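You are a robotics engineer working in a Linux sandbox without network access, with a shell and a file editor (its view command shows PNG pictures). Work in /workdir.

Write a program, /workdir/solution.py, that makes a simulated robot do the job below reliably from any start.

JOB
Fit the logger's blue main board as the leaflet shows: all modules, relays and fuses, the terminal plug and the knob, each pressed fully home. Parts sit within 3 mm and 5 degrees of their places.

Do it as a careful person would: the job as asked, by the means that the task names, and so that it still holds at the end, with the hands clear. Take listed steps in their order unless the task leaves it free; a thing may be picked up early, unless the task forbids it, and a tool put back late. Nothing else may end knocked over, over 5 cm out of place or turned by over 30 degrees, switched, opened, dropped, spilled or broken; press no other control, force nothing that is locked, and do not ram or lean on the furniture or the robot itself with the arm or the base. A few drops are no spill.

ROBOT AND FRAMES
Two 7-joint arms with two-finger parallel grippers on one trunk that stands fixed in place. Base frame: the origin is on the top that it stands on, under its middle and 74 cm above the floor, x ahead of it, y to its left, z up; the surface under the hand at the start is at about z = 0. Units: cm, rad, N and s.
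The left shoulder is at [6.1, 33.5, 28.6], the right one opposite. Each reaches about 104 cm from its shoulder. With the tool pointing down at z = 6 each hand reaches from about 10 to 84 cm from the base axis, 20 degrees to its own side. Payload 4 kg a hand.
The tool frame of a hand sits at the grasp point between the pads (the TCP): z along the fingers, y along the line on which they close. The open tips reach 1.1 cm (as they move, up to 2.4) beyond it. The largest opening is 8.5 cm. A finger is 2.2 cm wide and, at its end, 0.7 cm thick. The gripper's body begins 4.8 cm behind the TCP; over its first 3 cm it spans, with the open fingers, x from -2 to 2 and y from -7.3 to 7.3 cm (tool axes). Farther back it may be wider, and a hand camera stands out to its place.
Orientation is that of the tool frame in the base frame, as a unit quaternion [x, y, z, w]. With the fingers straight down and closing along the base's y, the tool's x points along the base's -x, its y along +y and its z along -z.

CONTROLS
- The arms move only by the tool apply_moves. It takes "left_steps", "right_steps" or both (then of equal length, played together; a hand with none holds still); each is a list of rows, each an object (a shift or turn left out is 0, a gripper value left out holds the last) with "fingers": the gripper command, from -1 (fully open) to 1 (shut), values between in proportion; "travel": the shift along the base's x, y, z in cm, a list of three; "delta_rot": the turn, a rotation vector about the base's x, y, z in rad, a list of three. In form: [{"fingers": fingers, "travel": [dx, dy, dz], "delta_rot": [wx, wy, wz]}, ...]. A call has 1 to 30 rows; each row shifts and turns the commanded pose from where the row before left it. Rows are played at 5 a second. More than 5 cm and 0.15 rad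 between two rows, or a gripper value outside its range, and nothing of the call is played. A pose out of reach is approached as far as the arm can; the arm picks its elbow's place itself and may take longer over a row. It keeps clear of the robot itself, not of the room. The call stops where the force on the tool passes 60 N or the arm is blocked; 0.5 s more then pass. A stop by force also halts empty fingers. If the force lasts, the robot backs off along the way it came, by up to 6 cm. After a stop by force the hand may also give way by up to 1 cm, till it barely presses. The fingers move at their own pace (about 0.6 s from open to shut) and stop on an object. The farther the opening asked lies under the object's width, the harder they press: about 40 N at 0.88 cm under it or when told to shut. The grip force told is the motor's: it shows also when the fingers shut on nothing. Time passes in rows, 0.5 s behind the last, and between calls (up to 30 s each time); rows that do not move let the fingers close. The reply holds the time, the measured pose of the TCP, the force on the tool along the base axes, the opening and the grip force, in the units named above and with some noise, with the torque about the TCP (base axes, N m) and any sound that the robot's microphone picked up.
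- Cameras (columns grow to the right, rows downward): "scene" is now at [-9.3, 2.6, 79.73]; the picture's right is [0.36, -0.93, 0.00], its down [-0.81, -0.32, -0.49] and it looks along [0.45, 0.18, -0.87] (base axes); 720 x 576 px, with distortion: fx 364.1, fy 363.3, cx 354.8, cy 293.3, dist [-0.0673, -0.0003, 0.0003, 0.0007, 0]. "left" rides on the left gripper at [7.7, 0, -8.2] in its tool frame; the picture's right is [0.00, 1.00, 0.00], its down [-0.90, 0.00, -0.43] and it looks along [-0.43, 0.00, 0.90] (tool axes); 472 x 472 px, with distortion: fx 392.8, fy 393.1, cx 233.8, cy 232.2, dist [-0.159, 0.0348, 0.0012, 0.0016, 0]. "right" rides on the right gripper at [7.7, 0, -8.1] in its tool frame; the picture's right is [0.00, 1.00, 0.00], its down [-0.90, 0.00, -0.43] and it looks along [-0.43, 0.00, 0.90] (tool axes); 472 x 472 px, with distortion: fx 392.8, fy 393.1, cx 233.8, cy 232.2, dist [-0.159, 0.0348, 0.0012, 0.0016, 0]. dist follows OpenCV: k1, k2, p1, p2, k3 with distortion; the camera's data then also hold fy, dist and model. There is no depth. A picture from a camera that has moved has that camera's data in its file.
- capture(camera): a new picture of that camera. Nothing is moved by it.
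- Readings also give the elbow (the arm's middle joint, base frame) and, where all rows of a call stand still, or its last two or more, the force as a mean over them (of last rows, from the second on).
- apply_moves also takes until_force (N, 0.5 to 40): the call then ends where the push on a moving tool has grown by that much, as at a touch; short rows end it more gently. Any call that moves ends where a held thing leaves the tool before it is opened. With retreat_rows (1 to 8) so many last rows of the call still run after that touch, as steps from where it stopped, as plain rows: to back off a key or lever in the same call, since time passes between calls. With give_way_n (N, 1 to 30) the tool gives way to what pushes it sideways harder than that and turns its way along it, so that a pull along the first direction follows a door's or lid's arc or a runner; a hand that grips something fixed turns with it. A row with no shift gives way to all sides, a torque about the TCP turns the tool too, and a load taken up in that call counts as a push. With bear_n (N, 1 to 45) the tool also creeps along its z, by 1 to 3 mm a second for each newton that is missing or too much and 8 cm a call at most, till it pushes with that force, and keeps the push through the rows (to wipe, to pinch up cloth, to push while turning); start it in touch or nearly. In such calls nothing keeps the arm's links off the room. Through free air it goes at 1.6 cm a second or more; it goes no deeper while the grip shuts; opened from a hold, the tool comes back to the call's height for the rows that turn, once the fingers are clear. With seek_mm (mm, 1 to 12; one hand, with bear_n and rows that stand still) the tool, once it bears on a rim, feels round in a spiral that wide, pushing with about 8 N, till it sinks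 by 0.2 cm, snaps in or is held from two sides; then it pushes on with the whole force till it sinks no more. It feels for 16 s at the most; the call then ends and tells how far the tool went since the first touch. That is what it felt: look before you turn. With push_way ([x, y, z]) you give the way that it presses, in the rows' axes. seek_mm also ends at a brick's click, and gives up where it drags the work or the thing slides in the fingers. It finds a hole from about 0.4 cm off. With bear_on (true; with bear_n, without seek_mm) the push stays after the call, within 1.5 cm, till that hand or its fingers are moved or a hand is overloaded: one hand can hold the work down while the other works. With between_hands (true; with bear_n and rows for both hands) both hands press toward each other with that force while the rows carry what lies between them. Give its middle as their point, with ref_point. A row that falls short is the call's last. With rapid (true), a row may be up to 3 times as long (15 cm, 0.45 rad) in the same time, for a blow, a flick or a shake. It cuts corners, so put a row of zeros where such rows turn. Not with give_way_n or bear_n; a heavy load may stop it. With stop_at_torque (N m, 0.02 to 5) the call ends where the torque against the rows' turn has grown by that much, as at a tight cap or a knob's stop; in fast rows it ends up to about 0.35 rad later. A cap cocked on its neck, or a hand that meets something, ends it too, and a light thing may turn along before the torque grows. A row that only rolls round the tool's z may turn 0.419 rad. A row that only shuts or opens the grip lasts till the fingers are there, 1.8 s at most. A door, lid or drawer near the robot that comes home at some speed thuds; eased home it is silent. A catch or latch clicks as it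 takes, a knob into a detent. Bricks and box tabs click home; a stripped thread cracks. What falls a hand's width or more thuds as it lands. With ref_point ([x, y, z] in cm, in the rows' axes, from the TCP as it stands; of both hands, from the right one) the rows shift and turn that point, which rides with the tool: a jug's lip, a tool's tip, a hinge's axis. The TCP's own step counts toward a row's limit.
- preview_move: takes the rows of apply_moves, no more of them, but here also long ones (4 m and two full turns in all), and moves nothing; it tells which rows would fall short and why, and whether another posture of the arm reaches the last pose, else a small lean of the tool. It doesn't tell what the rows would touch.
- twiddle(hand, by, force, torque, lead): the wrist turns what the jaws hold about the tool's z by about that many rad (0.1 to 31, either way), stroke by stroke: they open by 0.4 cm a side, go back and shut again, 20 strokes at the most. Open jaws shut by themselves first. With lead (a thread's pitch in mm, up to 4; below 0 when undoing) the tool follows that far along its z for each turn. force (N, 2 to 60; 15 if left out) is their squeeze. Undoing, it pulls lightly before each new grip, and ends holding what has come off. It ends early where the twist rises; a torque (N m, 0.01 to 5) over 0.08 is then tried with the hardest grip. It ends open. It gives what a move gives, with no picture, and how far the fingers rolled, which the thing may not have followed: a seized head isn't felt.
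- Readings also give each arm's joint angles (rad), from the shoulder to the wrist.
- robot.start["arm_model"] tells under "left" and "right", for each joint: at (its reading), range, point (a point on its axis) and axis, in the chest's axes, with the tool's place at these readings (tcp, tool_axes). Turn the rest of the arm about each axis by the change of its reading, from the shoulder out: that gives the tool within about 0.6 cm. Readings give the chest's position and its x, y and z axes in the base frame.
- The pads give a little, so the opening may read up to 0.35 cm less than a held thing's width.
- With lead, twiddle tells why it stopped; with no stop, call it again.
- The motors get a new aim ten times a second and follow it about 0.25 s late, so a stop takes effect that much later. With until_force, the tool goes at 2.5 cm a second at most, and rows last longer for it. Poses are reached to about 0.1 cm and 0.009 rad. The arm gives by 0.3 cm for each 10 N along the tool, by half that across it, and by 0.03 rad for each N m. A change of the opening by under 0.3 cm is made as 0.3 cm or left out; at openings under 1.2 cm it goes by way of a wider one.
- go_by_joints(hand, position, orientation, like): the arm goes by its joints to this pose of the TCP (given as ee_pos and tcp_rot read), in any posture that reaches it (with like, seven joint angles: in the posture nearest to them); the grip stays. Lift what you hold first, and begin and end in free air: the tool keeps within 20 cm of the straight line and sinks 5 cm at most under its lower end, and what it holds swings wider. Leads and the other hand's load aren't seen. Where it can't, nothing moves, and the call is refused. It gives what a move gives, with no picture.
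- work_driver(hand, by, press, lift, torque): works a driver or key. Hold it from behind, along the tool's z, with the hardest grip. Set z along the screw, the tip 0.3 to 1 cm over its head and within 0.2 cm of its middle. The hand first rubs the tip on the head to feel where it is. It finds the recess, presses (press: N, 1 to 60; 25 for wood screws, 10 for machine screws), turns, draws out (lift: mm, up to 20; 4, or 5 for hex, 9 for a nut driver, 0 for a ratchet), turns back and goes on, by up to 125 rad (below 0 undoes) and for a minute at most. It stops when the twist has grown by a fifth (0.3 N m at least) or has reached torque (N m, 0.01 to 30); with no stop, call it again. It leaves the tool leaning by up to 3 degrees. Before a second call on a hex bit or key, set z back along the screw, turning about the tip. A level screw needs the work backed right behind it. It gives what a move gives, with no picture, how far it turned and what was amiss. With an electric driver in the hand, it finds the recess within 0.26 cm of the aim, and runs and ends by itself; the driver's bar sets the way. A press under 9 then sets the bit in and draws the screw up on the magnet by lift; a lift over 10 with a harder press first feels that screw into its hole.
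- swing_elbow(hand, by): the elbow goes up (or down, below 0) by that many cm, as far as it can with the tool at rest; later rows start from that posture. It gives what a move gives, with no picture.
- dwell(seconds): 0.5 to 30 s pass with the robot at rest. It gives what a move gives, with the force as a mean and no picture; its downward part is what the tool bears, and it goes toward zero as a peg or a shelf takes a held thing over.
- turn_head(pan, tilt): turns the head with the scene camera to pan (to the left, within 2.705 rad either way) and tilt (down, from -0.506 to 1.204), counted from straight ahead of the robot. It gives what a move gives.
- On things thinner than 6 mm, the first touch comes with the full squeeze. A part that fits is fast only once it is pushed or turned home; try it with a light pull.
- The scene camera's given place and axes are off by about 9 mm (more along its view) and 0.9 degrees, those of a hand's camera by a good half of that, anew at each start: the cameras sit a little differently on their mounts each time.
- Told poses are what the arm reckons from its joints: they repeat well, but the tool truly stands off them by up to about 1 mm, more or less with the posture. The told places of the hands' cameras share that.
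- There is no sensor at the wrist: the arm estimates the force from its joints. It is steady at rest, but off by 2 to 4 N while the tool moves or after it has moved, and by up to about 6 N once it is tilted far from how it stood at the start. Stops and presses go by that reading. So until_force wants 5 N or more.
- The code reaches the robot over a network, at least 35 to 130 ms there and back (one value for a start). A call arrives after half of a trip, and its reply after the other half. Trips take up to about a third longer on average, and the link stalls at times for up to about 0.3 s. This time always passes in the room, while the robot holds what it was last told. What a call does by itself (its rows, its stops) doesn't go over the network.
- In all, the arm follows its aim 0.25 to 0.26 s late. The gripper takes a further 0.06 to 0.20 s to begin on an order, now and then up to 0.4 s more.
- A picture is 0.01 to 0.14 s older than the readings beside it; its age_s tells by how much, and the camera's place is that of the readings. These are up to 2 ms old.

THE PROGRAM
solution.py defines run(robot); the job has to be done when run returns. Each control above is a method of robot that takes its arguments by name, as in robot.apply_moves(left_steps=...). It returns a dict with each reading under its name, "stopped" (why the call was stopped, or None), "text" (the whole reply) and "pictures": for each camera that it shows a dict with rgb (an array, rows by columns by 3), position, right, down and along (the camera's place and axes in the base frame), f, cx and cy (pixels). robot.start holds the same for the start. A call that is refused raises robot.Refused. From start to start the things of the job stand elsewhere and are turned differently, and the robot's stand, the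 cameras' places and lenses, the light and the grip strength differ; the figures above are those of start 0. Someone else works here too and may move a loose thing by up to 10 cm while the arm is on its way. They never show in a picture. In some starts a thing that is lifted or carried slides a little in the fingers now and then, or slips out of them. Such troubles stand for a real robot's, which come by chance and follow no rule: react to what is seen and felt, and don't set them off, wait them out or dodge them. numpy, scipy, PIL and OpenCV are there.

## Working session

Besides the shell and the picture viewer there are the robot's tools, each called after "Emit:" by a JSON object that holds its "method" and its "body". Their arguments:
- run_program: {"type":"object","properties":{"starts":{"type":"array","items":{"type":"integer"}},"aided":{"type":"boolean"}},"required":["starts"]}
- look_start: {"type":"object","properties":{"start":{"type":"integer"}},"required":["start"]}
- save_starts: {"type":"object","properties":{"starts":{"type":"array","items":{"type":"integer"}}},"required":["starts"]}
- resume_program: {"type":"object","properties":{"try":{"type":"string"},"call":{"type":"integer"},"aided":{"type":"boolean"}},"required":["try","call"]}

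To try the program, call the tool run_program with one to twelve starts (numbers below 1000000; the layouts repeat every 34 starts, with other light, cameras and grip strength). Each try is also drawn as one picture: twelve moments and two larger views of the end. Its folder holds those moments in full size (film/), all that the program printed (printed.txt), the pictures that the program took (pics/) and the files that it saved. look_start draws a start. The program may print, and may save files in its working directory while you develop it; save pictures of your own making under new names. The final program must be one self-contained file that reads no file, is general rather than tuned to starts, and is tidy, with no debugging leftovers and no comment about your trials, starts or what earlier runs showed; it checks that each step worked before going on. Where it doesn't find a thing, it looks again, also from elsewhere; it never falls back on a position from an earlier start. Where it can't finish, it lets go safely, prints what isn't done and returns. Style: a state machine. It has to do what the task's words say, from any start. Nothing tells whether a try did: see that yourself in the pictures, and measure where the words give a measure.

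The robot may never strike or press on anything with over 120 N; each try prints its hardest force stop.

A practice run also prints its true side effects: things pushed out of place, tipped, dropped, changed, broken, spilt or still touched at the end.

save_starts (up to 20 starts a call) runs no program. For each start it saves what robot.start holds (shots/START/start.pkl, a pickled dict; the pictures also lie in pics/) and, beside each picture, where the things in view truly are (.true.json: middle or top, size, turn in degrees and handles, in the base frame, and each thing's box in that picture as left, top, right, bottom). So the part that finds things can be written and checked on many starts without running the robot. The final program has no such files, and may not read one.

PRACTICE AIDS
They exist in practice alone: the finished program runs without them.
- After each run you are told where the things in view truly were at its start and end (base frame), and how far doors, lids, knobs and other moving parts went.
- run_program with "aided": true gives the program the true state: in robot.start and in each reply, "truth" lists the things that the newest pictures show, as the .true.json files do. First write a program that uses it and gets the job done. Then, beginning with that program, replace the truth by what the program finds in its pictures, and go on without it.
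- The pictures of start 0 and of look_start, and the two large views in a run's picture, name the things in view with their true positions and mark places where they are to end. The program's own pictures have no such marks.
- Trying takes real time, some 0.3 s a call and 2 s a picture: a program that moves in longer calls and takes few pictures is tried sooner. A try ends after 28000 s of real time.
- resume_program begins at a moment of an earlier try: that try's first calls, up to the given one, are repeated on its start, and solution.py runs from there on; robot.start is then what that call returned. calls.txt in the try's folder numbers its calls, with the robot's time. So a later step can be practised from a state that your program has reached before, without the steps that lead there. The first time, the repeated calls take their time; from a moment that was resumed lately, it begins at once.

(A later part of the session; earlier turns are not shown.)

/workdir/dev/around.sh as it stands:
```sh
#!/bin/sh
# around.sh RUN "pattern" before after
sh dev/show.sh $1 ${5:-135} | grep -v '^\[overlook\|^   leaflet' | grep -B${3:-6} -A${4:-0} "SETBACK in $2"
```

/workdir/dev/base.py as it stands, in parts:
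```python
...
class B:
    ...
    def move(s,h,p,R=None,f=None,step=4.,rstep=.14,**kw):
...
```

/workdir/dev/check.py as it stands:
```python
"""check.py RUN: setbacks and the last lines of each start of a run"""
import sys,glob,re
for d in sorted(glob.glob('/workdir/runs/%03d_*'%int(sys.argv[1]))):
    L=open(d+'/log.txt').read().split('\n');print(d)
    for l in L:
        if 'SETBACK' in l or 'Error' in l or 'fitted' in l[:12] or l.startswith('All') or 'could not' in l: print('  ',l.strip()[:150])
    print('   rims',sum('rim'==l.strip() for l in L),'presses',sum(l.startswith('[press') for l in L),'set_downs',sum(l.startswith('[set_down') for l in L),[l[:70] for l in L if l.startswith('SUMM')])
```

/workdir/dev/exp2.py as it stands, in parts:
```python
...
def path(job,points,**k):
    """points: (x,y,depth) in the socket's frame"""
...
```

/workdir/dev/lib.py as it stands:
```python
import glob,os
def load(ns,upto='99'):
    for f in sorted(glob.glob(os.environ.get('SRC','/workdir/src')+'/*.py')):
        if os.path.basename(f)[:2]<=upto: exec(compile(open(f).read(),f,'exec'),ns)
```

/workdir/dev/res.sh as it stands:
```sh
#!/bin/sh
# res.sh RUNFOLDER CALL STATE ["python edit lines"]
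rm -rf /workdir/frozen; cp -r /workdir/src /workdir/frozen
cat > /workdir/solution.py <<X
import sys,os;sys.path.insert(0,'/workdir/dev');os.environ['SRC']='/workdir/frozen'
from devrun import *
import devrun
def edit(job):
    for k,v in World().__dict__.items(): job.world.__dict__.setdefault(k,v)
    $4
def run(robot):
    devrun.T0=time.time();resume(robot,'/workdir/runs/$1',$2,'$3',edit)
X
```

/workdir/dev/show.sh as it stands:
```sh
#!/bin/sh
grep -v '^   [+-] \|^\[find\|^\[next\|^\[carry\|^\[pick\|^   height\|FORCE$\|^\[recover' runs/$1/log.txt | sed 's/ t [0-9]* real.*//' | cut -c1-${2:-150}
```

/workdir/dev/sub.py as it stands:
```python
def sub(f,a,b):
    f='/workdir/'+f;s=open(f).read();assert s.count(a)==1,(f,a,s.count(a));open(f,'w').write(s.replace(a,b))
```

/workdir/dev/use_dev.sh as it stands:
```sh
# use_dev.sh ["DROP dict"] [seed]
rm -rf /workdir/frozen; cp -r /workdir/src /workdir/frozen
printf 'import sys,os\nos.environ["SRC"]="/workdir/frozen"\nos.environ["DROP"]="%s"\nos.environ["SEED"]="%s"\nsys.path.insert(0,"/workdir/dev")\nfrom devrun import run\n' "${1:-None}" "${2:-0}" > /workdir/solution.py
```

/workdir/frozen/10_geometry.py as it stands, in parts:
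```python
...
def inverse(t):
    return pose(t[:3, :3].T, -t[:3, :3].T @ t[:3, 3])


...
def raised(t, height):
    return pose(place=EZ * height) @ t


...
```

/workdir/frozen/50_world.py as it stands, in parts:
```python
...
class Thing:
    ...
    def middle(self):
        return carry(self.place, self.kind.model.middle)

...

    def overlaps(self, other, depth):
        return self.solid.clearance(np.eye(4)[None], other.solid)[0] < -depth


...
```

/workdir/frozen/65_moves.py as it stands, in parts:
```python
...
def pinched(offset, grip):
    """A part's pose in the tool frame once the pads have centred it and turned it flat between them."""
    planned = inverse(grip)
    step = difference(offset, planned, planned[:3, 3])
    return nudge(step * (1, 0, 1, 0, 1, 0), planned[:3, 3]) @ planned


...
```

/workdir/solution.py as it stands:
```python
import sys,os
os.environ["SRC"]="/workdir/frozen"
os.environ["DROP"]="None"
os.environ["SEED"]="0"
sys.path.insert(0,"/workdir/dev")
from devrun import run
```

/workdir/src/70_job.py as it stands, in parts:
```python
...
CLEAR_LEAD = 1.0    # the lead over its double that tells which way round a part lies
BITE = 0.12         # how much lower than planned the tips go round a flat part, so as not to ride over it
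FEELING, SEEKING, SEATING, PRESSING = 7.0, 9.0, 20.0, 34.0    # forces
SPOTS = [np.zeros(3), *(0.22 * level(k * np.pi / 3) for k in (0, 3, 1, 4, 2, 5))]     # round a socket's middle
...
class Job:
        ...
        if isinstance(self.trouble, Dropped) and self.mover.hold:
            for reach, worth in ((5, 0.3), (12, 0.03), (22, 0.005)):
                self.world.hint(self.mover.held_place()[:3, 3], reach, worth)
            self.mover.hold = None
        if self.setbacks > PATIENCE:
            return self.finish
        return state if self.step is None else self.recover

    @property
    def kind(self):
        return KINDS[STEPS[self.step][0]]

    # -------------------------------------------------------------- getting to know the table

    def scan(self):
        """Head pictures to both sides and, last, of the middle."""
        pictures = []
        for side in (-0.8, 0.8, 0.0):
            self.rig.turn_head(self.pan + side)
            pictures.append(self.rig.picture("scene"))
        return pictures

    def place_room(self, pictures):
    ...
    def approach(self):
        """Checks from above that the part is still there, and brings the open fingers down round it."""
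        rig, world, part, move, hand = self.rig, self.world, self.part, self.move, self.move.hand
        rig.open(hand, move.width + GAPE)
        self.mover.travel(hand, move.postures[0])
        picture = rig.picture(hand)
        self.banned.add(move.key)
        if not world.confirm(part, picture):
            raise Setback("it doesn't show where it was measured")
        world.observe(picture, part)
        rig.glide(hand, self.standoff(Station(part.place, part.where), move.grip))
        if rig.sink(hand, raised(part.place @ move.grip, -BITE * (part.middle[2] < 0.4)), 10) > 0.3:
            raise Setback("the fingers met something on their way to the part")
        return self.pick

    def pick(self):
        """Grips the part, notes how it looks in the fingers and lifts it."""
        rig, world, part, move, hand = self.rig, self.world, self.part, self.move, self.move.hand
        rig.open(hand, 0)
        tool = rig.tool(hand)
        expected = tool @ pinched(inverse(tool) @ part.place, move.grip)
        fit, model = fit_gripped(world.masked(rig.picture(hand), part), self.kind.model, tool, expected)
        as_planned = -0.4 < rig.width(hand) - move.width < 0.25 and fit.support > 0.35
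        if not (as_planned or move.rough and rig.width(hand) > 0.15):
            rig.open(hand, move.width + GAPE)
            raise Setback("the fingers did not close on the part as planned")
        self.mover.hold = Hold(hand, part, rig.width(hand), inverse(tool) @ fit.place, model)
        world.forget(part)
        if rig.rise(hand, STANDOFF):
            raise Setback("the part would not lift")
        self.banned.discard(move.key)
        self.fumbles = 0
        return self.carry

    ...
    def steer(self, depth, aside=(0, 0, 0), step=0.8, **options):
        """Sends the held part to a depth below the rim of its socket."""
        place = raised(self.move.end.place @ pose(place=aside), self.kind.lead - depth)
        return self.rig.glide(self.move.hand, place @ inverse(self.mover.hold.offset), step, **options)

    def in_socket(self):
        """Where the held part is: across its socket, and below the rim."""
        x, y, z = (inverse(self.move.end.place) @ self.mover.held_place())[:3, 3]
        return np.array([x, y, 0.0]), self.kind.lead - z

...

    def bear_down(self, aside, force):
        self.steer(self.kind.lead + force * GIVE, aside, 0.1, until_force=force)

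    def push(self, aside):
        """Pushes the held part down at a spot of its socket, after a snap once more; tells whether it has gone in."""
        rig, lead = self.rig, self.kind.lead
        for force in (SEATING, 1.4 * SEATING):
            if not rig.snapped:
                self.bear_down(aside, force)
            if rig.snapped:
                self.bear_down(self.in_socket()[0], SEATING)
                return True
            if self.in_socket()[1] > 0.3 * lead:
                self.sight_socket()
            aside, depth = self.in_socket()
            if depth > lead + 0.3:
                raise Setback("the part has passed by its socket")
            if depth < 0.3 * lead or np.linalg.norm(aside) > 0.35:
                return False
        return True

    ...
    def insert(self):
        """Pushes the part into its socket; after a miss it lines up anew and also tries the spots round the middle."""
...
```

```bash
cd /workdir; cat > /tmp/e.py <<'E'
import sys;sys.path.insert(0,'dev')
from sub import sub
sub('src/70_job.py','''BITE = 0.12         # how much lower than planned the tips go round a flat part, so as not to ride over it
''','')
sub('src/70_job.py','''raised(part.place @ move.grip, -BITE * (part.middle[2] < 0.4))''','''raised(part.place @ move.grip, -part.bite)''')
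sub('src/70_job.py','''pinched(inverse(tool) @ part.place, move.grip)''','''pinched(inverse(tool) @ raised(part.place, part.bite), move.grip)''')
sub('src/50_world.py','''    def overlaps(self, other, depth):
''','''    @property
    def bite(self):
        """How much deeper the tips go round a flat thing, so as not to ride over it; their squeeze lifts it as much."""
        return 0.12 if self.middle[2] < 0.4 else 0.0

    def overlaps(self, other, depth):
''')
E
python3 /tmp/e.py; grep -n "^\[insert\] step 7" runs/030_start17/log.txt; tail -1 runs/030_start17/calls.txt; (OMP_NUM_THREADS=1 timeout 550 python3 dev/t_plan.py "range(34)" > /tmp/plan.txt 2>&1; tail -45 /tmp/plan.txt | cut -c1-200)
```

```text
415:[insert] step 7 #699 pic 698 t 1498 real 755 (robot 520)
809 1732.5 s go_by_joints
0 [array([-0.6,  0.1,  0.8]), array([0.6, 0.3, 0.8])] disp L0>0b:1.8 | cont L0>0b:1.7 | driv L0>0b:1.7 | shun R20l>20lt:3.5 L5l>5lb:2.1 (6s) | rela L60h>30lb:6.0 | rela R30l>60ht:7.2 L5l>5lb:1.6 | red
1 [array([-0.4,  0.1,  0.5]), array([-0.6,  0.1,  0.8])] disp R0>0b:2.7 | cont R0>0b:2.2 | driv R5l>5lb:2.5 | shun R10l>10lb:3.6 | rela R25l>65hb:7.1 (6s) | rela R50h>40lb:6.0 | red  L3l>3lt_:3.4 L58h
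2 [array([-0.4,  0.1,  0.8]), array([-0.6,  0.1,  0.8])] disp R0>0b:2.0 | cont R5l>5lb:3.4 | driv L0>0b:1.7 | shun R0>0b:2.7 | rela L45l>45hb:6.4 | rela R60h>30lb:5.6 | red  L58h>30lb:7.2 (7s) | blue 
3 [array([-0.4,  0.1,  0.5]), array([-0.6,  0.1,  0.8])] disp R0>0b:2.1 | cont R0>0b:2.0 | driv L0>0b:1.8 | shun L5l>5lb:2.8 | rela R45l>45ht:4.3 R15l>15lb:2.4 | rela L25l>65ht:5.8 R5l>5lb:2.0 | red  
4 [array([-0.6,  0.1,  0.5]), array([-0.6,  0.1,  0.8])] disp L5l>5lb:1.8 | cont L0>0b:1.8 | driv R0>0b:1.8 | shun L0>0b:2.3 | rela R45l>45ht:4.3 R15l>15lb:2.2 (6s) | rela L0>0t_:3.0 R55h>35lb:6.1 | r
5 [array([-0.4,  0.1,  0.8]), array([-0.4,  0.1,  0.8])] disp R0>0b:2.2 | cont L0>0b:2.3 | driv R25l>25lb:5.4 | shun L0>0b:2.0 | rela R40l>50hb:5.4 | rela L15l>15lt_:5.7 R50h>40lb:5.7 | red  L58h>30lb
6 [array([-0.4,  0.1,  0.8]), array([-0.6,  0.1,  0.8])] disp R10l>10lb:3.8 | cont R5h>5hb:2.5 | driv R0>0b:2.0 | shun R0>0b:1.8 | rela T2.8[89>90 f0.0] Tr4.4[11>0 f0.2] R5l>5lb:2.5 (25s) | rela L40l>
7 [array([-0.4,  0.1,  0.8]), array([-0.4,  0.1,  0.8])] disp R0>0b:1.8 | cont L5l>5lb:2.0 | driv R0>0b:1.6 | shun L5l>5lb:2.1 | rela L15l>15lt_:5.6 R55h>35lb:5.5 (6s) | rela L45h>45lb:9.8 (10s) | red
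8 [array([-0.2,  0.1,  0.8]), array([-0.6,  0.1,  0.8])] disp R0>0b:2.1 | cont R0>0b:2.0 | shun L20l>20lb:4.1 | rela R45l>45ht:4.5 L0>0b:1.6 | rela R45l>45ht:4.4 R10l>10lb:2.4 | red  L43l>45hb:7.1 | b
9 [array([-0.6,  0.1,  0.8]), array([0.2, 0.3, 0.8])] disp L25h>25hb:4.7 | cont R0>0b:3.0 | driv L0>0b:1.8 | shun R0>0b:2.3 | rela R50h>40lb:5.7 | rela R0>0t_:2.4 L55h>35lb:6.0 | red  L2>2t_:4.3 L48h>
10 [array([0. , 0.1, 0.8]), array([-0.6,  0.1,  0.8])] disp L0>0b:1.8 | cont L5l>5lb:2.6 | driv L15l>15lb:3.4 | shun R10l>10lb:3.9 | rela R35l>35lt_:4.9 R55h>35lb:6.1 | rela R15l>15lt_:2.9 R55h>35lb:5
11 [array([-0.4,  0.1,  0.8]), array([-0.6,  0.1,  0.8])] disp R0>0b:2.1 | cont L5l>5lb:2.2 | driv R0>0b:2.7 | shun L0>0b:2.0 | rela R45h>45lt:4.2 R15l>15lb:2.3 | red  R58h>30lb:8.2 (9s) | blue L3l>3l
12 [array([-0.6,  0.1,  0.8]), array([-0.6,  0.1,  0.8])] disp L0>0b:1.5 | cont R0>0b:2.5 | driv L0>0b:2.1 | shun R5l>5lb:2.1 | rela R35l>55ht:4.7 R0>0b:1.6 | rela R20l>20lt_:3.1 R60h>30lb:6.7 | red  
13 [array([-0.6,  0.1,  0.8]), array([-0.6,  0.1,  0.8])] disp L0>0b:1.6 | cont R0>0b:2.6 | driv L0>0b:2.3 | shun L5l>5lb:3.1 | rela L45h>45lb:6.5 | rela L25l>65ht:7.7 R0>0b:1.3 | red  L58h>30lb:7.4 (
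14 [array([0. , 0.1, 0.8]), array([-0.6,  0.1,  0.8])] disp R0>0b:1.7 | cont R5l>5lb:2.1 | driv L5l>5lb:3.0 | shun R15l>15lb:2.5 | rela R25l>65ht:5.4 R5l>5lb:1.7 | red  L3h>3ht_:3.5 L58h>30lb:7.4 (20s
15 [array([0. , 0.1, 0.8]), array([-0.6,  0.1,  0.8])] disp L0>0b:2.0 | cont L0>0b:2.2 | driv L5l>5lb:3.1 | shun R15l>15lb:3.1 | rela R55h>35lb:5.6 | rela R35l>55ht:5.1 L0>0b:2.5 (9s) | red  R22l>22lt
```

```bash
cd /workdir; grep -c "" /tmp/plan.txt; grep -i "none\|fail\|error" /tmp/plan.txt | cut -c1-300; (OMP_NUM_THREADS=1 nohup python3 dev/t_plan.py "range(16,34)" > /tmp/plan2.txt 2>&1 &); sh dev/res.sh 030_start17 699 insert "job.overlook=job.finish"
```

```text
16
```

Emit:
{"method": "resume_program", "body": {"try": "030_start17", "call": 699, "aided": true}}

```text
start 17: the program ran to its end; ended at 1539 s after 16 calls; force stops 0; side effects: none; picture: runs/033_start17/film.png
truly, at the start (base frame, cm): blue main board middle [29.6, -21.4, 2.1], turned -95.0 degrees; display module middle [5.7, -13.3, 0.9], turned -159.0 degrees; controller module middle [43.7, 4.2, 0.9], turned 176.0 degrees; red driver module middle [21.1, -57.0, 1.4], turned -147.0 degrees; purple shunt module middle [39.3, -47.2, 1.0], turned -18.0 degrees; orange relay middle [23.8, -41.0, 1.1], turned -138.0 degrees; orange relay middle [33.8, -53.3, 1.1], turned -152.0 degrees; red blade fuse middle [37.2, -5.0, 0.2], turned -103.0 degrees; blue blade fuse middle [8.2, 8.5, 0.2], turned -21.0 degrees; green terminal plug middle [18.2, -38.9, 0.8], turned 170.0 degrees; silver knob middle [27.0, -53.0, 0.9], turned -93.0 degrees; fuse stand middle [27.5, 6.5, 0.6], turned -90.0 degrees; logger leaflet middle [55.2, -24.0, 13.3], turned -91.0 degrees
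truly, at the end (base frame, cm): blue main board middle [29.6, -21.5, 2.1], turned -95.0 degrees; display module middle [34.0, -15.6, 3.0], turned -95.0 degrees; controller module middle [28.8, -14.8, 2.9], turned -95.0 degrees; red driver module middle [33.3, -23.2, 3.4], turned -95.0 degrees; purple shunt module middle [28.2, -22.1, 3.1], turned -95.0 degrees; orange relay middle [33.2, -29.0, 4.0], turned -95.0 degrees; orange relay middle [28.8, -28.6, 4.0], turned -95.0 degrees; red blade fuse middle [25.0, -12.4, 3.2], turned 86.0 degrees; blue blade fuse middle [24.7, -16.4, 3.3], turned 85.0 degrees; green terminal plug middle [18.2, -38.9, 0.8], turned 170.0 degrees; silver knob middle [27.0, -53.0, 0.9], turned -93.0 degrees
Not fitted: plug, knob (the fingers did not close on the part as planned).SUMMARY calls 715 pics 713 t 1539 real 21 (robot 18) fitted 8 setbacks
```

```bash
cd /workdir; cut -c1-150 runs/033_start17/log.txt; grep -n "place\|mark" start0/pics/000_scene.json | head
```

```text
[insert] step 7 #699 pic 698 t 1498 real 0 (robot 0)
     #700 apply_moves STOP stopped in row 20 (left hand): FORCE
     #700 heard snap
     #700 rel [ 0.01  0.01  0.14 -0.18  0.09  0.04] F [1.6, -1.7, 1.1] w 1.84 20N
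     #701 apply_moves STOP stopped in row 12 (left hand): FORCE
     #701 rel [ 0.02  0.01  0.14 -0.39  0.02  0.19] F [0.4, -2.1, 1.9] w 1.84 20N
[verify] step 7 #703 pic 698 t 1509 real 8 (robot 8)
   sight_board [ 0.04 -0.02  0.02 -0.32 -0.05  0.02] sup 0.59 n 720
   height 7 0.08 0.08 g1.8 q0.02 s0.61 n74 sc0.27 | 0.08 g1.8 q0.02 s0.62 n76 sc0.27 | 0.72 g-1.1 q-0.49 s0.30 n45 sc-0.24 pic 713
[next_step] step 7 #713 pic 713 t 1532 real 18 (robot 16)
[finish] step 8 #713 pic 713 t 1532 real 18 (robot 16)
Not fitted: plug, knob (the fingers did not close on the part as planned).
```

View /workdir/runs/033_start17/film.png

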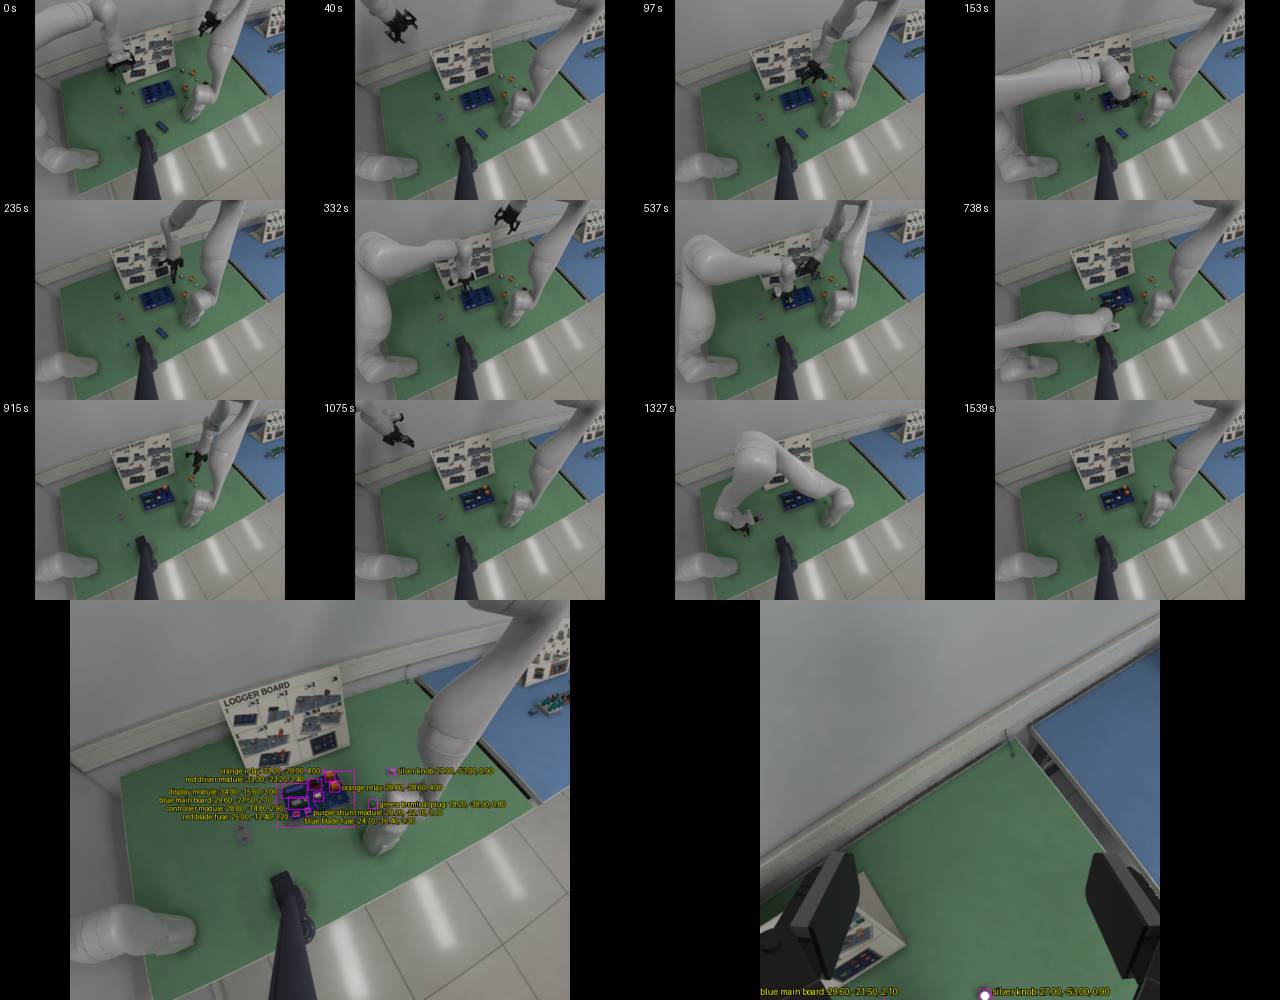

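```bash
cd /workdir; cat > /tmp/e.py <<'E'
import sys;sys.path.insert(0,'dev')
from sub import sub
sub('src/70_job.py','''    def bear_down(self, aside, force):
        self.steer(self.kind.lead + force * GIVE, aside, 0.1, until_force=force)

    def push(self, aside):
        """Pushes the held part down at a spot of its socket, after a snap once more; tells whether it has gone in."""
        rig, lead = self.rig, self.kind.lead
        for force in (SEATING, 1.4 * SEATING):
            if not rig.snapped:
                self.bear_down(aside, force)
            if rig.snapped:
                self.bear_down(self.in_socket()[0], SEATING)
                return True
''','''    def push(self, aside):
        """Pushes the held part down at a spot of its socket; tells whether it has gone in."""
        rig, lead = self.rig, self.kind.lead
        for force in (SEATING, 1.4 * SEATING):
            self.steer(lead + force * GIVE, aside, 0.1, until_force=force)
            if rig.snapped:
                return True
''')
E
python3 /tmp/e.py; sh dev/use_dev.sh; cat /tmp/plan2.txt | cut -c60-260
```

```text
 R0>0b:1.8 | cont L5l>5lb:3.3 | driv L5l>5lb:3.5 | shun R0>0b:3.2 | rela R50h>40lt:4.5 R15l>15lb:2.2 | rela R35l>55ht:4.7 R15l>15lb:2.0 | red  L3h>3ht_:3.6 L58h>30lb:8.0 (17s) | blue L58h>30lb:7.2 (11s
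 L0>0b:2.1 | cont L0>0b:2.1 | driv R5l>5lb:2.4 | shun R5l>5lb:2.5 | rela R25l>25lt_:3.5 R60h>30lb:6.1 | rela L40l>50ht:6.1 R15l>15lb:2.4 | red  L48h>40lb:7.0 | blue R2>2t_:4.3 L48h>40lb:6.8 | plug R60h
isp R0>0b:2.0 | cont R10h>10hb:3.4 | driv L5l>5lb:2.9 | shun R0>0b:2.0 | rela L35l>55ht:5.5 L0>0b:2.1 | rela R60h>30lb:6.0 | red  L58h>30lb:7.8 (11s) | blue L8l>8lt_:4.0 L58h>30lb:7.0 (21s) | plug R60h
isp L0>0b:1.7 | cont R5l>5lb:4.2 | driv L0>0b:2.4 | shun R0>0b:2.0 | rela L30l>60ht:6.6 R0>0b:1.6 | rela R60h>30lb:6.6 | red  L8l>8lt_:3.8 L43h>45lb:7.5 (12s) | plug R60h>30lb:6.7 | knob L15l>15lb:3.6
isp L0>0b:2.2 | cont R0>0b:2.4 | driv L0>0b:1.9 | shun L0>0b:1.7 | rela L15l>15lt_:3.7 R50h>40lb:5.7 | rela R50h>40lb:6.2 | red  L18l>18lt_:5.2 L58h>30lb:6.9 (8s) | blue L2>2t_:3.3 L58h>30lb:7.5 (8s) |
 R0>0b:1.9 | cont L0>0b:1.9 | shun R5l>5lb:2.4 | rela R40l>50ht:5.2 R10l>10lb:1.6 | rela R65h>25lb:6.9 | red  L48h>40lb:7.1 | blue R58h>30lb:6.7 | plug R30l>30lt_:4.0 R60h>30lb:6.4 | knob R10l>10lb:3.1
isp R0>0b:2.4 | cont L0>0b:1.8 | driv R0>0b:1.7 | shun L5l>5lb:2.7 | rela R60h>30lb:5.8 | rela R65h>25lb:7.1 | red  R48h>40lb:7.0 | blue L13l>13lt_:3.8 R43h>45lb:7.2 (13s) | plug L20l>20lt_:6.1 L60h>30
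 L20l>20lb:3.6 | driv R0>0b:2.4 | shun R0>0b:2.7 | rela L55h>35lb:5.6 | rela L45h>45lb:7.0 | red  L22l>22lt_:5.3 L58h>30lb:7.3 | blue L58h>30lb:7.4 (10s) | plug L40l>50ht:4.6 R5l>5lb:2.5 (7s) | knob R1
ont R0>0b:2.7 | driv R10l>10lb:2.9 | shun R10l>10lb:2.4 | rela R40h>50lb:6.2 | rela L0>0t_:3.1 R45l>45hb:5.6 | red  L2>2t_:3.4 R48h>40lb:7.6 (19s) | blue R2>2t_:4.5 L58h>30lb:7.4 (15s) | plug R60h>30lb
isp R5l>5lb:2.4 | cont R0>0b:2.6 | driv L0>0b:1.8 | shun L10h>10hb:3.4 | rela L50h>40lt:4.5 L0>0b:1.9 | rela R60h>30lb:6.1 | red  L13l>13lt_:4.4 R48h>40lb:7.2 (8s) | blue L58h>30lb:7.3 (6s) | plug L60h
isp L0>0b:2.7 | cont L0>0b:1.7 | driv R10l>10lb:2.4 | shun R0>0b:1.7 | rela R0>0t_:2.5 R60h>30lb:5.8 | rela R35l>55hb:7.5 | red  R3l>3lt_:3.5 R43l>45hb:6.6 (7s) | blue L43l>45hb:7.0 | plug R15l>15lt_:3
isp R0>0b:2.6 | cont R15l>15lb:4.6 | driv R0>0b:1.8 | shun L0>0b:2.1 | rela R40l>50ht:4.5 R5l>5lb:1.7 | rela L25l>65ht:6.2 L0>0b:1.8 | red  L3l>3lt_:4.6 L58h>30lb:6.9 | blue R43l>45hb:7.3 (6s) | plug R
isp L0>0b:2.1 | cont R0>0b:2.3 | driv L0>0b:2.1 | shun L0>0b:2.0 | rela R30l>60hb:6.0 | rela R45h>45lb:6.1 | red  R58h>30lb:6.9 | blue R58h>30lb:8.6 | plug R40l>50ht:4.8 L0>0b:1.7 | knob L10l>10lb:2.5
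isp L0>0b:1.8 | cont L0>0b:1.8 | driv R0>0b:1.5 | shun R0>0b:1.8 | rela R60h>30lb:5.7 | rela R30l>60ht:5.0 R5l>5lb:1.8 | red  R3l>3lt_:3.8 R58h>30lb:7.7 (13s) | blue L58h>30lb:6.8 | plug R60h>30lb:6.3 
isp R0>0b:2.0 | cont R10l>10lb:3.5 | shun R5l>5lb:2.0 | rela R40h>50lt:4.7 R0>0b:1.5 | rela R30l>30lt_:4.5 R55h>35lb:5.7 | red  R3l>3lt_:4.0 R58h>30lb:7.7 (20s) | blue R58h>30lb:7.9 (11s) | plug R60h>3
 Tr5.5[0>0 f0.0] L0>0b:2.2 | cont R0>0b:2.6 | driv L5l>5lb:2.4 | shun R0>0b:2.2 | rela R0>0t_:2.8 L50h>40lb:5.4 | rela R10l>10lt_:5.2 L50h>40lb:5.7 (5s) | red  L2>2t_:4.1 L48h>40lb:6.8 (9s) | blue L48h
isp R0>0b:2.1 | cont L0>0b:1.7 | driv L0>0b:1.8 | shun L0>0b:2.1 | rela L40l>50ht:5.3 R5l>5lb:1.5 | rela R60h>30lb:5.8 | red  L58h>30lb:6.8 | blue R22l>22lt_:5.7 L58h>30lb:6.9 | plug L50h>40lt:4.8 L0>0
isp L0>0b:1.8 | cont R25l>25lb:5.0 | driv L15l>15lb:3.2 | shun R10l>10lb:2.8 | rela R65h>25lb:7.5 | rela R10l>10lt_:3.7 L55h>35lb:5.9 | red  L58h>30lb:7.4 (8s) | blue L3l>3lt_:3.7 R58h>30lb:7.3 (23s) |
```

Emit:
{"method": "run_program", "body": {"starts": [26,27,28,29], "aided": true}}

```text
start 26: the program ran to its end; ended at 1904 s after 877 calls; force stops 0; side effects: none; picture: runs/034_start26/film.png
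truly, at the start (base frame, cm): blue main board middle [18.4, 7.9, 2.1], turned 79.0 degrees; display module middle [38.3, 34.4, 0.9], turned 176.0 degrees; controller module middle [35.9, 20.7, 0.9], turned 96.0 degrees; red driver module middle [19.6, -12.3, 1.4], turned -88.0 degrees; purple shunt module middle [37.2, -19.0, 1.0], turned 48.0 degrees; orange relay middle [39.9, -32.7, 1.1], turned -68.0 degrees; orange relay middle [48.4, -19.6, 1.1], turned -50.0 degrees; red blade fuse middle [31.9, 6.8, 0.2], turned 69.0 degrees; blue blade fuse middle [25.8, 29.4, 0.2], turned 63.0 degrees; green terminal plug middle [29.6, -32.7, 0.8], turned -46.0 degrees; silver knob middle [26.0, -23.9, 0.9], turned 164.0 degrees; logger leaflet middle [55.2, 8.0, 13.3], turned -84.0 degrees; fuse stand middle [27.5, 36.5, 0.6], turned -90.0 degrees
truly, at the end (base frame, cm): blue main board middle [18.4, 7.9, 2.1], turned 79.0 degrees; display module middle [13.4, 2.5, 3.0], turned 79.0 degrees; controller module middle [18.4, 1.1, 2.9], turned 79.0 degrees; red driver module middle [14.9, 10.0, 3.4], turned 79.0 degrees; purple shunt module middle [19.9, 8.4, 3.0], turned 79.0 degrees; orange relay middle [15.7, 15.8, 4.0], turned 79.0 degrees; orange relay middle [20.0, 14.9, 4.0], turned 79.0 degrees; red blade fuse middle [22.0, -1.7, 3.1], turned -101.0 degrees; blue blade fuse middle [22.8, 2.4, 3.1], turned -101.0 degrees; green terminal plug middle [23.8, 7.6, 3.2], turned 79.0 degrees; silver knob middle [24.2, 14.5, 3.9], turned -126.0 degrees
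All parts are fitted.SUMMARY calls 877 pics 875 t 1904 real 1161 (robot 829) fitted 10 setbacks 5:carry:t of the fingers x1; 7:pick: part as planned x1; 8:carry:t of the fingers x1; 9:carry:t of the fingers x1; 9:pick: part as planned x1;

start 27: the program ran to its end; ended at 1705 s after 801 calls; force stops 0; side effects: none; picture: runs/034_start27/film.png
truly, at the start (base frame, cm): blue main board middle [30.1, 8.0, 2.1], turned -102.0 degrees; display module middle [28.8, 29.9, 0.9], turned 37.0 degrees; controller module middle [15.1, 32.7, 0.9], turned -107.0 degrees; red driver module middle [37.9, -9.1, 1.4], turned 2.0 degrees; purple shunt module middle [30.1, -18.5, 1.0], turned -154.0 degrees; orange relay middle [43.1, -23.4, 1.1], turned -174.0 degrees; orange relay middle [6.2, -21.3, 1.1], turned -151.0 degrees; red blade fuse middle [47.3, 38.3, 0.2], turned -1.0 degrees; blue blade fuse middle [12.3, 16.1, 0.2], turned -112.0 degrees; green terminal plug middle [29.7, -11.5, 0.8], turned 100.0 degrees; silver knob middle [16.9, -9.8, 0.9], turned 24.0 degrees; logger leaflet middle [56.4, 9.5, 13.3], turned -89.0 degrees; fuse stand middle [27.5, 41.5, 0.6], turned -90.0 degrees
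truly, at the end (base frame, cm): blue main board middle [30.0, 8.0, 2.1], turned -102.0 degrees; display module middle [35.0, 13.3, 3.0], turned -101.0 degrees; controller module middle [30.0, 14.7, 3.0], turned -101.0 degrees; red driver module middle [33.4, 5.8, 3.4], turned -102.0 degrees; purple shunt module middle [28.5, 7.5, 3.1], turned -102.0 degrees; orange relay middle [32.6, 0.0, 4.1], turned -102.0 degrees; orange relay middle [28.3, 1.0, 4.0], turned -101.0 degrees; red blade fuse middle [26.4, 17.5, 3.2], turned 78.0 degrees; blue blade fuse middle [25.6, 13.6, 3.3], turned 79.0 degrees; green terminal plug middle [24.6, 8.3, 3.2], turned -102.0 degrees; silver knob middle [24.2, 1.4, 3.9], turned 153.0 degrees
All parts are fitted.SUMMARY calls 801 pics 799 t 1705 real 1050 (robot 768) fitted 10 setbacks 6:pick: part as planned x1; 6:verify:part is not home x1;

start 28: the program ran to its end; ended at 1435 s after 647 calls; force stops 0; side effects: none; picture: runs/034_start28/film.png
truly, at the start (base frame, cm): blue main board middle [30.6, 6.1, 2.1], turned 85.0 degrees; display module middle [35.7, 26.6, 0.9], turned -84.0 degrees; controller module middle [16.3, 22.6, 0.9], turned -142.0 degrees; red driver module middle [25.4, -19.5, 1.4], turned -101.0 degrees; purple shunt module middle [18.2, -15.9, 1.0], turned 122.0 degrees; orange relay middle [38.1, -15.6, 1.1], turned 149.0 degrees; orange relay middle [4.6, -23.4, 1.1], turned 159.0 degrees; red blade fuse middle [16.9, 34.0, 0.2], turned 14.0 degrees; blue blade fuse middle [8.0, 8.1, 0.2], turned -134.0 degrees; green terminal plug middle [26.3, -11.2, 0.8], turned -132.0 degrees; silver knob middle [11.8, -0.6, 0.9], turned 178.0 degrees; logger leaflet middle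 [55.3, 11.4, 13.3], turned -85.0 degrees; fuse stand middle [27.5, 36.5, 0.6], turned -90.0 degrees
truly, at the end (base frame, cm): blue main board middle [30.6, 6.1, 2.1], turned 85.0 degrees; display module middle [26.2, 0.2, 3.0], turned 85.0 degrees; controller module middle [31.4, -0.6, 2.9], turned 85.0 degrees; red driver module middle [27.0, 7.8, 3.4], turned 84.0 degrees; purple shunt module middle [32.1, 6.7, 3.0], turned 85.0 degrees; orange relay middle [27.1, 13.7, 4.0], turned 85.0 degrees; orange relay middle [31.5, 13.2, 4.0], turned 84.0 degrees; red blade fuse middle [35.2, -3.0, 3.2], turned 84.0 degrees; blue blade fuse middle [35.6, 1.0, 3.1], turned 85.0 degrees; green terminal plug middle [36.0, 6.3, 3.2], turned 85.0 degrees; silver knob middle [35.7, 13.2, 3.9], turned 162.0 degrees
All parts are fitted.SUMMARY calls 647 pics 645 t 1434 real 862 (robot 609) fitted 10 setbacks

start 29: the program ran to its end; ended at 1507 s after 696 calls; force stops 0; side effects: none; picture: runs/034_start29/film.png
truly, at the start (base frame, cm): blue main board middle [28.1, -3.8, 2.1], turned -88.0 degrees; display module middle [44.3, 35.3, 0.9], turned 144.0 degrees; controller module middle [33.6, 16.4, 0.9], turned 60.0 degrees; red driver module middle [40.4, -42.8, 1.4], turned -156.0 degrees; purple shunt module middle [15.8, 3.1, 1.0], turned 117.0 degrees; orange relay middle [16.0, -26.1, 1.1], turned 31.0 degrees; orange relay middle [42.5, -30.2, 1.1], turned 89.0 degrees; red blade fuse middle [39.3, 2.1, 0.2], turned -86.0 degrees; blue blade fuse middle [10.1, 23.7, 0.2], turned 49.0 degrees; green terminal plug middle [28.4, -48.3, 0.8], turned 77.0 degrees; silver knob middle [35.5, -20.9, 0.9], turned 23.0 degrees;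 logger leaflet middle [55.7, -1.2, 13.3], turned -81.0 degrees; fuse stand middle [27.5, 26.5, 0.6], turned -90.0 degrees
truly, at the end (base frame, cm): blue main board middle [28.1, -3.8, 2.1], turned -88.0 degrees; display module middle [31.7, 2.5, 3.0], turned -88.0 degrees; controller module middle [26.5, 2.7, 3.0], turned -88.0 degrees; red driver module middle [31.9, -5.1, 3.4], turned -88.0 degrees; purple shunt module middle [26.7, -4.7, 3.1], turned -88.0 degrees; orange relay middle [28.2, -11.0, 4.0], turned -88.0 degrees; orange relay middle [32.5, -10.9, 4.0], turned -87.0 degrees; red blade fuse middle [22.4, 4.6, 3.1], turned -88.0 degrees; blue blade fuse middle [22.5, 0.5, 3.1], turned -88.0 degrees; green terminal plug middle [22.8, -4.8, 3.2], turned -88.0 degrees; silver knob middle [24.0, -11.6, 3.9], turned 136.0 degrees
All parts are fitted.SUMMARY calls 696 pics 694 t 1507 real 898 (robot 651) fitted 10 setbacks
```

```bash
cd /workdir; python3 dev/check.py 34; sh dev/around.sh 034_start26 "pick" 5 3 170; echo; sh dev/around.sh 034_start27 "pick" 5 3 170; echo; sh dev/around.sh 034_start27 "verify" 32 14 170
```

```text
/workdir/runs/034_start26
   !! SETBACK in carry step 5 #415: it has slipped out of the fingers
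   !! SETBACK in pick step 7 #580: the fingers did not close on the part as planned
   !! SETBACK in carry step 8 #697: it has slipped out of the fingers
   !! SETBACK in carry step 9 #791: it has slipped out of the fingers
   !! SETBACK in pick step 9 #817: the fingers did not close on the part as planned
   All parts are fitted.
   rims 0 presses 2 set_downs 4 []
/workdir/runs/034_start27
   !! SETBACK in pick step 6 #512: the fingers did not close on the part as planned
   !! SETBACK in verify step 6 #574: the part is not home
   All parts are fitted.
   rims 0 presses 0 set_downs 4 []
/workdir/runs/034_start28
   All parts are fitted.
   rims 0 presses 0 set_downs 1 []
/workdir/runs/034_start29
   All parts are fitted.
   rims 0 presses 1 set_downs 2 []
   plan left w1.80 43l>45h board (22.70 2.45 2.11 y-101.2 t0.0) cost 7.3
[approach] step 7 #570 pic 570
   confirm True (24.93 29.94 0.13 y63.5 t88.4)  TRUE d[-0.02  0.12 -0.05] y63 t88 pic 574
     #578 shut w 1.84 F [-0.3, 0.2, 3.0]
   gripped [ 0.05 -0.03  0.01  0.28 -0.05 -0.53] sup 0.32 n 23 marks 49 pic 579 TRUE d[ 0.03  0.05 -0.07] y63/64 t88/88
  !! SETBACK in pick step 7 #580: the fingers did not close on the part as planned
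[inspect] step 7 #584 pic 584
   measure blue fuse (24.91 29.99 0.04 y63.3 t87.7) g16.7 q0.98 s0.87 n274 sc0.93 lead inf TRUE d[-0.04  0.06 -0.12] y63 t88 pic 594
   settle table (24.90 30.00 0.18 y63.3 t88.4)  TRUE d[-0.05  0.07  0.01] y63 t88
--
   plan left w2.02 12l>10l board (24.09 14.61 3.00 y78.8 t0.0) cost 2.1
[approach] step 9 #807 pic 807
   confirm True (25.23 11.32 1.84 y3.9 t2.2)  TRUE d[-0.1   0.1  -0.31] y22 t90 pic 811
     #815 shut w 2.57 F [0.2, 0.6, 1.9]
   gripped [-0.   -0.05  0.   -0.06 -0.   -0.01] sup 0.32 n 46 marks 96 pic 816 TRUE d[ 0.16  0.07 -0.31] y25/4 t90/2
  !! SETBACK in pick step 9 #817: the fingers did not close on the part as planned
   changes [[25.1, 11.3, 2.7]] pic 822
[inspect] step 9 #822 pic 822
   sight_board [-0.05 -0.11  0.01 -0.07  0.09 -0.06] sup 0.68 n 948

   plan right w1.80 58h>30l board (26.58 17.56 2.11 y-101.9 t0.0) cost 7.9
[approach] step 6 #498 pic 498
   confirm True (30.68 29.66 0.19 y-44.7 t88.4)  TRUE d[ 0.11 -0.02  0.02] y-45 t88 pic 506
     #510 shut w 1.91 F [-3.0, 0.4, -0.8]
   gripped [ 0.   -0.03  0.    0.09 -0.   -0.05] sup 0.24 n 26 marks 26 pic 511 TRUE d[-0.2  -0.2   0.04] y-39/-44 t88/88
  !! SETBACK in pick step 6 #512: the fingers did not close on the part as planned
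[inspect] step 6 #517 pic 517
   measure red fuse (30.85 29.82 0.28 y-39.4 t95.3) g15.2 q0.90 s0.66 n228 sc0.78 lead inf TRUE d[ 0.05 -0.11 -0.01] y-40 t88 pic 526
   settle table (30.83 29.81 0.19 y-38.9 t88.4)  TRUE d[ 0.03 -0.13  0.02] y-40 t88

[plan] step 6 #526 pic 526
   plan left w1.80 58h>30l board (26.58 17.56 2.11 y-101.9 t0.0) cost 7.8
[approach] step 6 #527 pic 527
   confirm True (30.86 29.86 0.22 y-39.6 t88.4)  TRUE d[ 0.06 -0.08  0.04] y-40 t88 pic 534
     #538 shut w 1.91 F [-2.6, 2.0, 5.5]
   gripped [-0.02  0.14 -0.03 -0.66  0.01  0.46] sup 0.64 n 73 marks 95 pic 539 TRUE d[0.21 0.03 0.06] y-45/-40 t91/88
[watch] step 6 #544 pic 539
[line_up] step 6 #549 pic 539
   held [-0.01 -0.07 -0.01  0.21  5.29 -0.15] sup 0.82 n 68 pic 550 TRUE d[ 0.05 -0.06 -0.11] y-98/-102 t4/5
   sight_board [ 0.04  0.06 -0.01 -0.42 -0.08  0.08] sup 0.57 n 262
   sight_board [-0.03  0.08 -0.02 -0.18 -0.09  0.05] sup 0.63 n 675
   watched [ 0.05 -0.   -0.1  -0.15 -5.18  0.02] sup 0.71 n 126 pic 551 TRUE d[ 0.15 -0.08 -0.05] y-98/-102 t4/1
     #552 rel [ 0.08 -0.02  1.43  0.01 -0.28 -0.18] F [0.7, 2.2, 3.3] w 1.91 10N
   held [ 0.   -0.01  0.    0.06  0.   -0.05] sup 0.74 n 61 pic 553 TRUE d[ 0.12 -0.06 -0.1 ] y-98/-102 t4/1
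   sight_board [ 0.05  0.   -0.06 -0.69  0.04  0.06] sup 0.50 n 181
   sight_board [-0.03  0.09 -0.01 -0.09 -0.06  0.09] sup 0.63 n 532
   watched [-0.03 -0.    0.04  0.    0.3  -0.04] sup 0.71 n 126 pic 554 TRUE d[ 0.07 -0.04 -0.11] y-98/-102 t4/0
     #555 rel [ 0.04 -0.03  0.96 -0.03 -0.03 -0.19] F [-0.6, 1.1, 1.6] w 1.91 7N
[insert] step 6 #555 pic 554
     #556 rel [ 0.04 -0.02  0.28 -0.29  0.05 -0.23] F [-0.6, 1.4, 2.7] w 1.88 20N
   held [-0.01 -0.02 -0.01  0.03  0.01 -0.03] sup 0.62 n 40 pic 557 TRUE d[ 0.08 -0.02 -0.14] y-100/-102 t1/1
   sight_board [ 0.06  0.02 -0.01 -0.5   0.    0.09] sup 0.17 n 45
   sight_board [-0.04  0.14 -0.06  0.   -0.03 -0.01] sup 0.61 n 452
   watched [-0.04 -0.   -0.   -0.03 -0.25 -0.02] sup 0.63 n 90 pic 558 TRUE d[ 0.05 -0.01 -0.12] y-100/-102 t1/1
     #559 rel [ 0.01 -0.07  0.29 -0.71 -0.03 -0.29] F [-2.3, 0.7, 3.0] w 1.88 28N
   held [ 0.   -0.    0.    0.04 -0.   -0.03] sup 0.69 n 44 pic 560 TRUE d[ 0.05 -0.01 -0.12] y-100/-102 t1/1
   sight_board [ 0.06  0.01 -0.02 -0.56 -0.03  0.1 ] sup 0.16 n 43
   sight_board [-0.04  0.14 -0.05  0.01 -0.04 -0.03] sup 0.60 n 445
   watched [ 0.11  0.01 -0.08 -0.01  6.98 -0.01] sup 0.65 n 89 pic 561 TRUE d[ 0.18 -0.05 -0.11] y-100/-102 t1/6
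[verify] step 6 #563 pic 561
   sight_board [ 0.09  0.01 -0.02 -0.27  0.   -0.06] sup 0.67 n 699
   sight_board [ 0.08  0.07 -0.   -0.32  0.04 -0.07] sup 0.67 n 344
  !! SETBACK in verify step 6 #574: the part is not home
[inspect] step 6 #577 pic 577
   sight_board [ 0.1   0.08  0.03 -0.23 -0.11 -0.01] sup 0.80 n 567
   sight_board [ 0.07  0.01 -0.05 -0.29  0.06 -0.09] sup 0.55 n 358
   measure red fuse (26.58 17.56 2.49 y80.2 t1.1) g10.5 q0.81 s0.79 n230 sc0.80 lead inf TRUE d[ 0.06  0.06 -0.16] y-100 t0 pic 584
   settle propped (26.58 17.56 2.49 y80.2 t1.1)  TRUE d[ 0.06  0.06 -0.16] y-100 t0
[plan] step 6 #584 pic 584
   plan right w0.44 1>0 board (26.58 17.56 2.11 y-101.9 t0.0) cost 2.2
[approach] step 6 #585 pic 585
   confirm True (26.63 17.50 2.57 y81.8 t1.0)  TRUE d[ 0.11  0.01 -0.08] y-100 t0 pic 592
     #596 shut w 0.53 F [-3.5, 0.2, -0.2]
   gripped [-0. -0. -0. -0.  0.  0.] sup 0.44 n 4 marks 5 pic 597 TRUE d[-0.01  0.02 -0.09] y-99/81 t1/1
[watch] step 6 #602 pic 597
[line_up] step 6 #604 pic 597
   held [ 0.   -0.07  0.    0.03 -0.   -0.03] sup 0.50 n 2 pic 605 TRUE d[ 0.07  0.08 -0.04] y78/-102 t0/0
```

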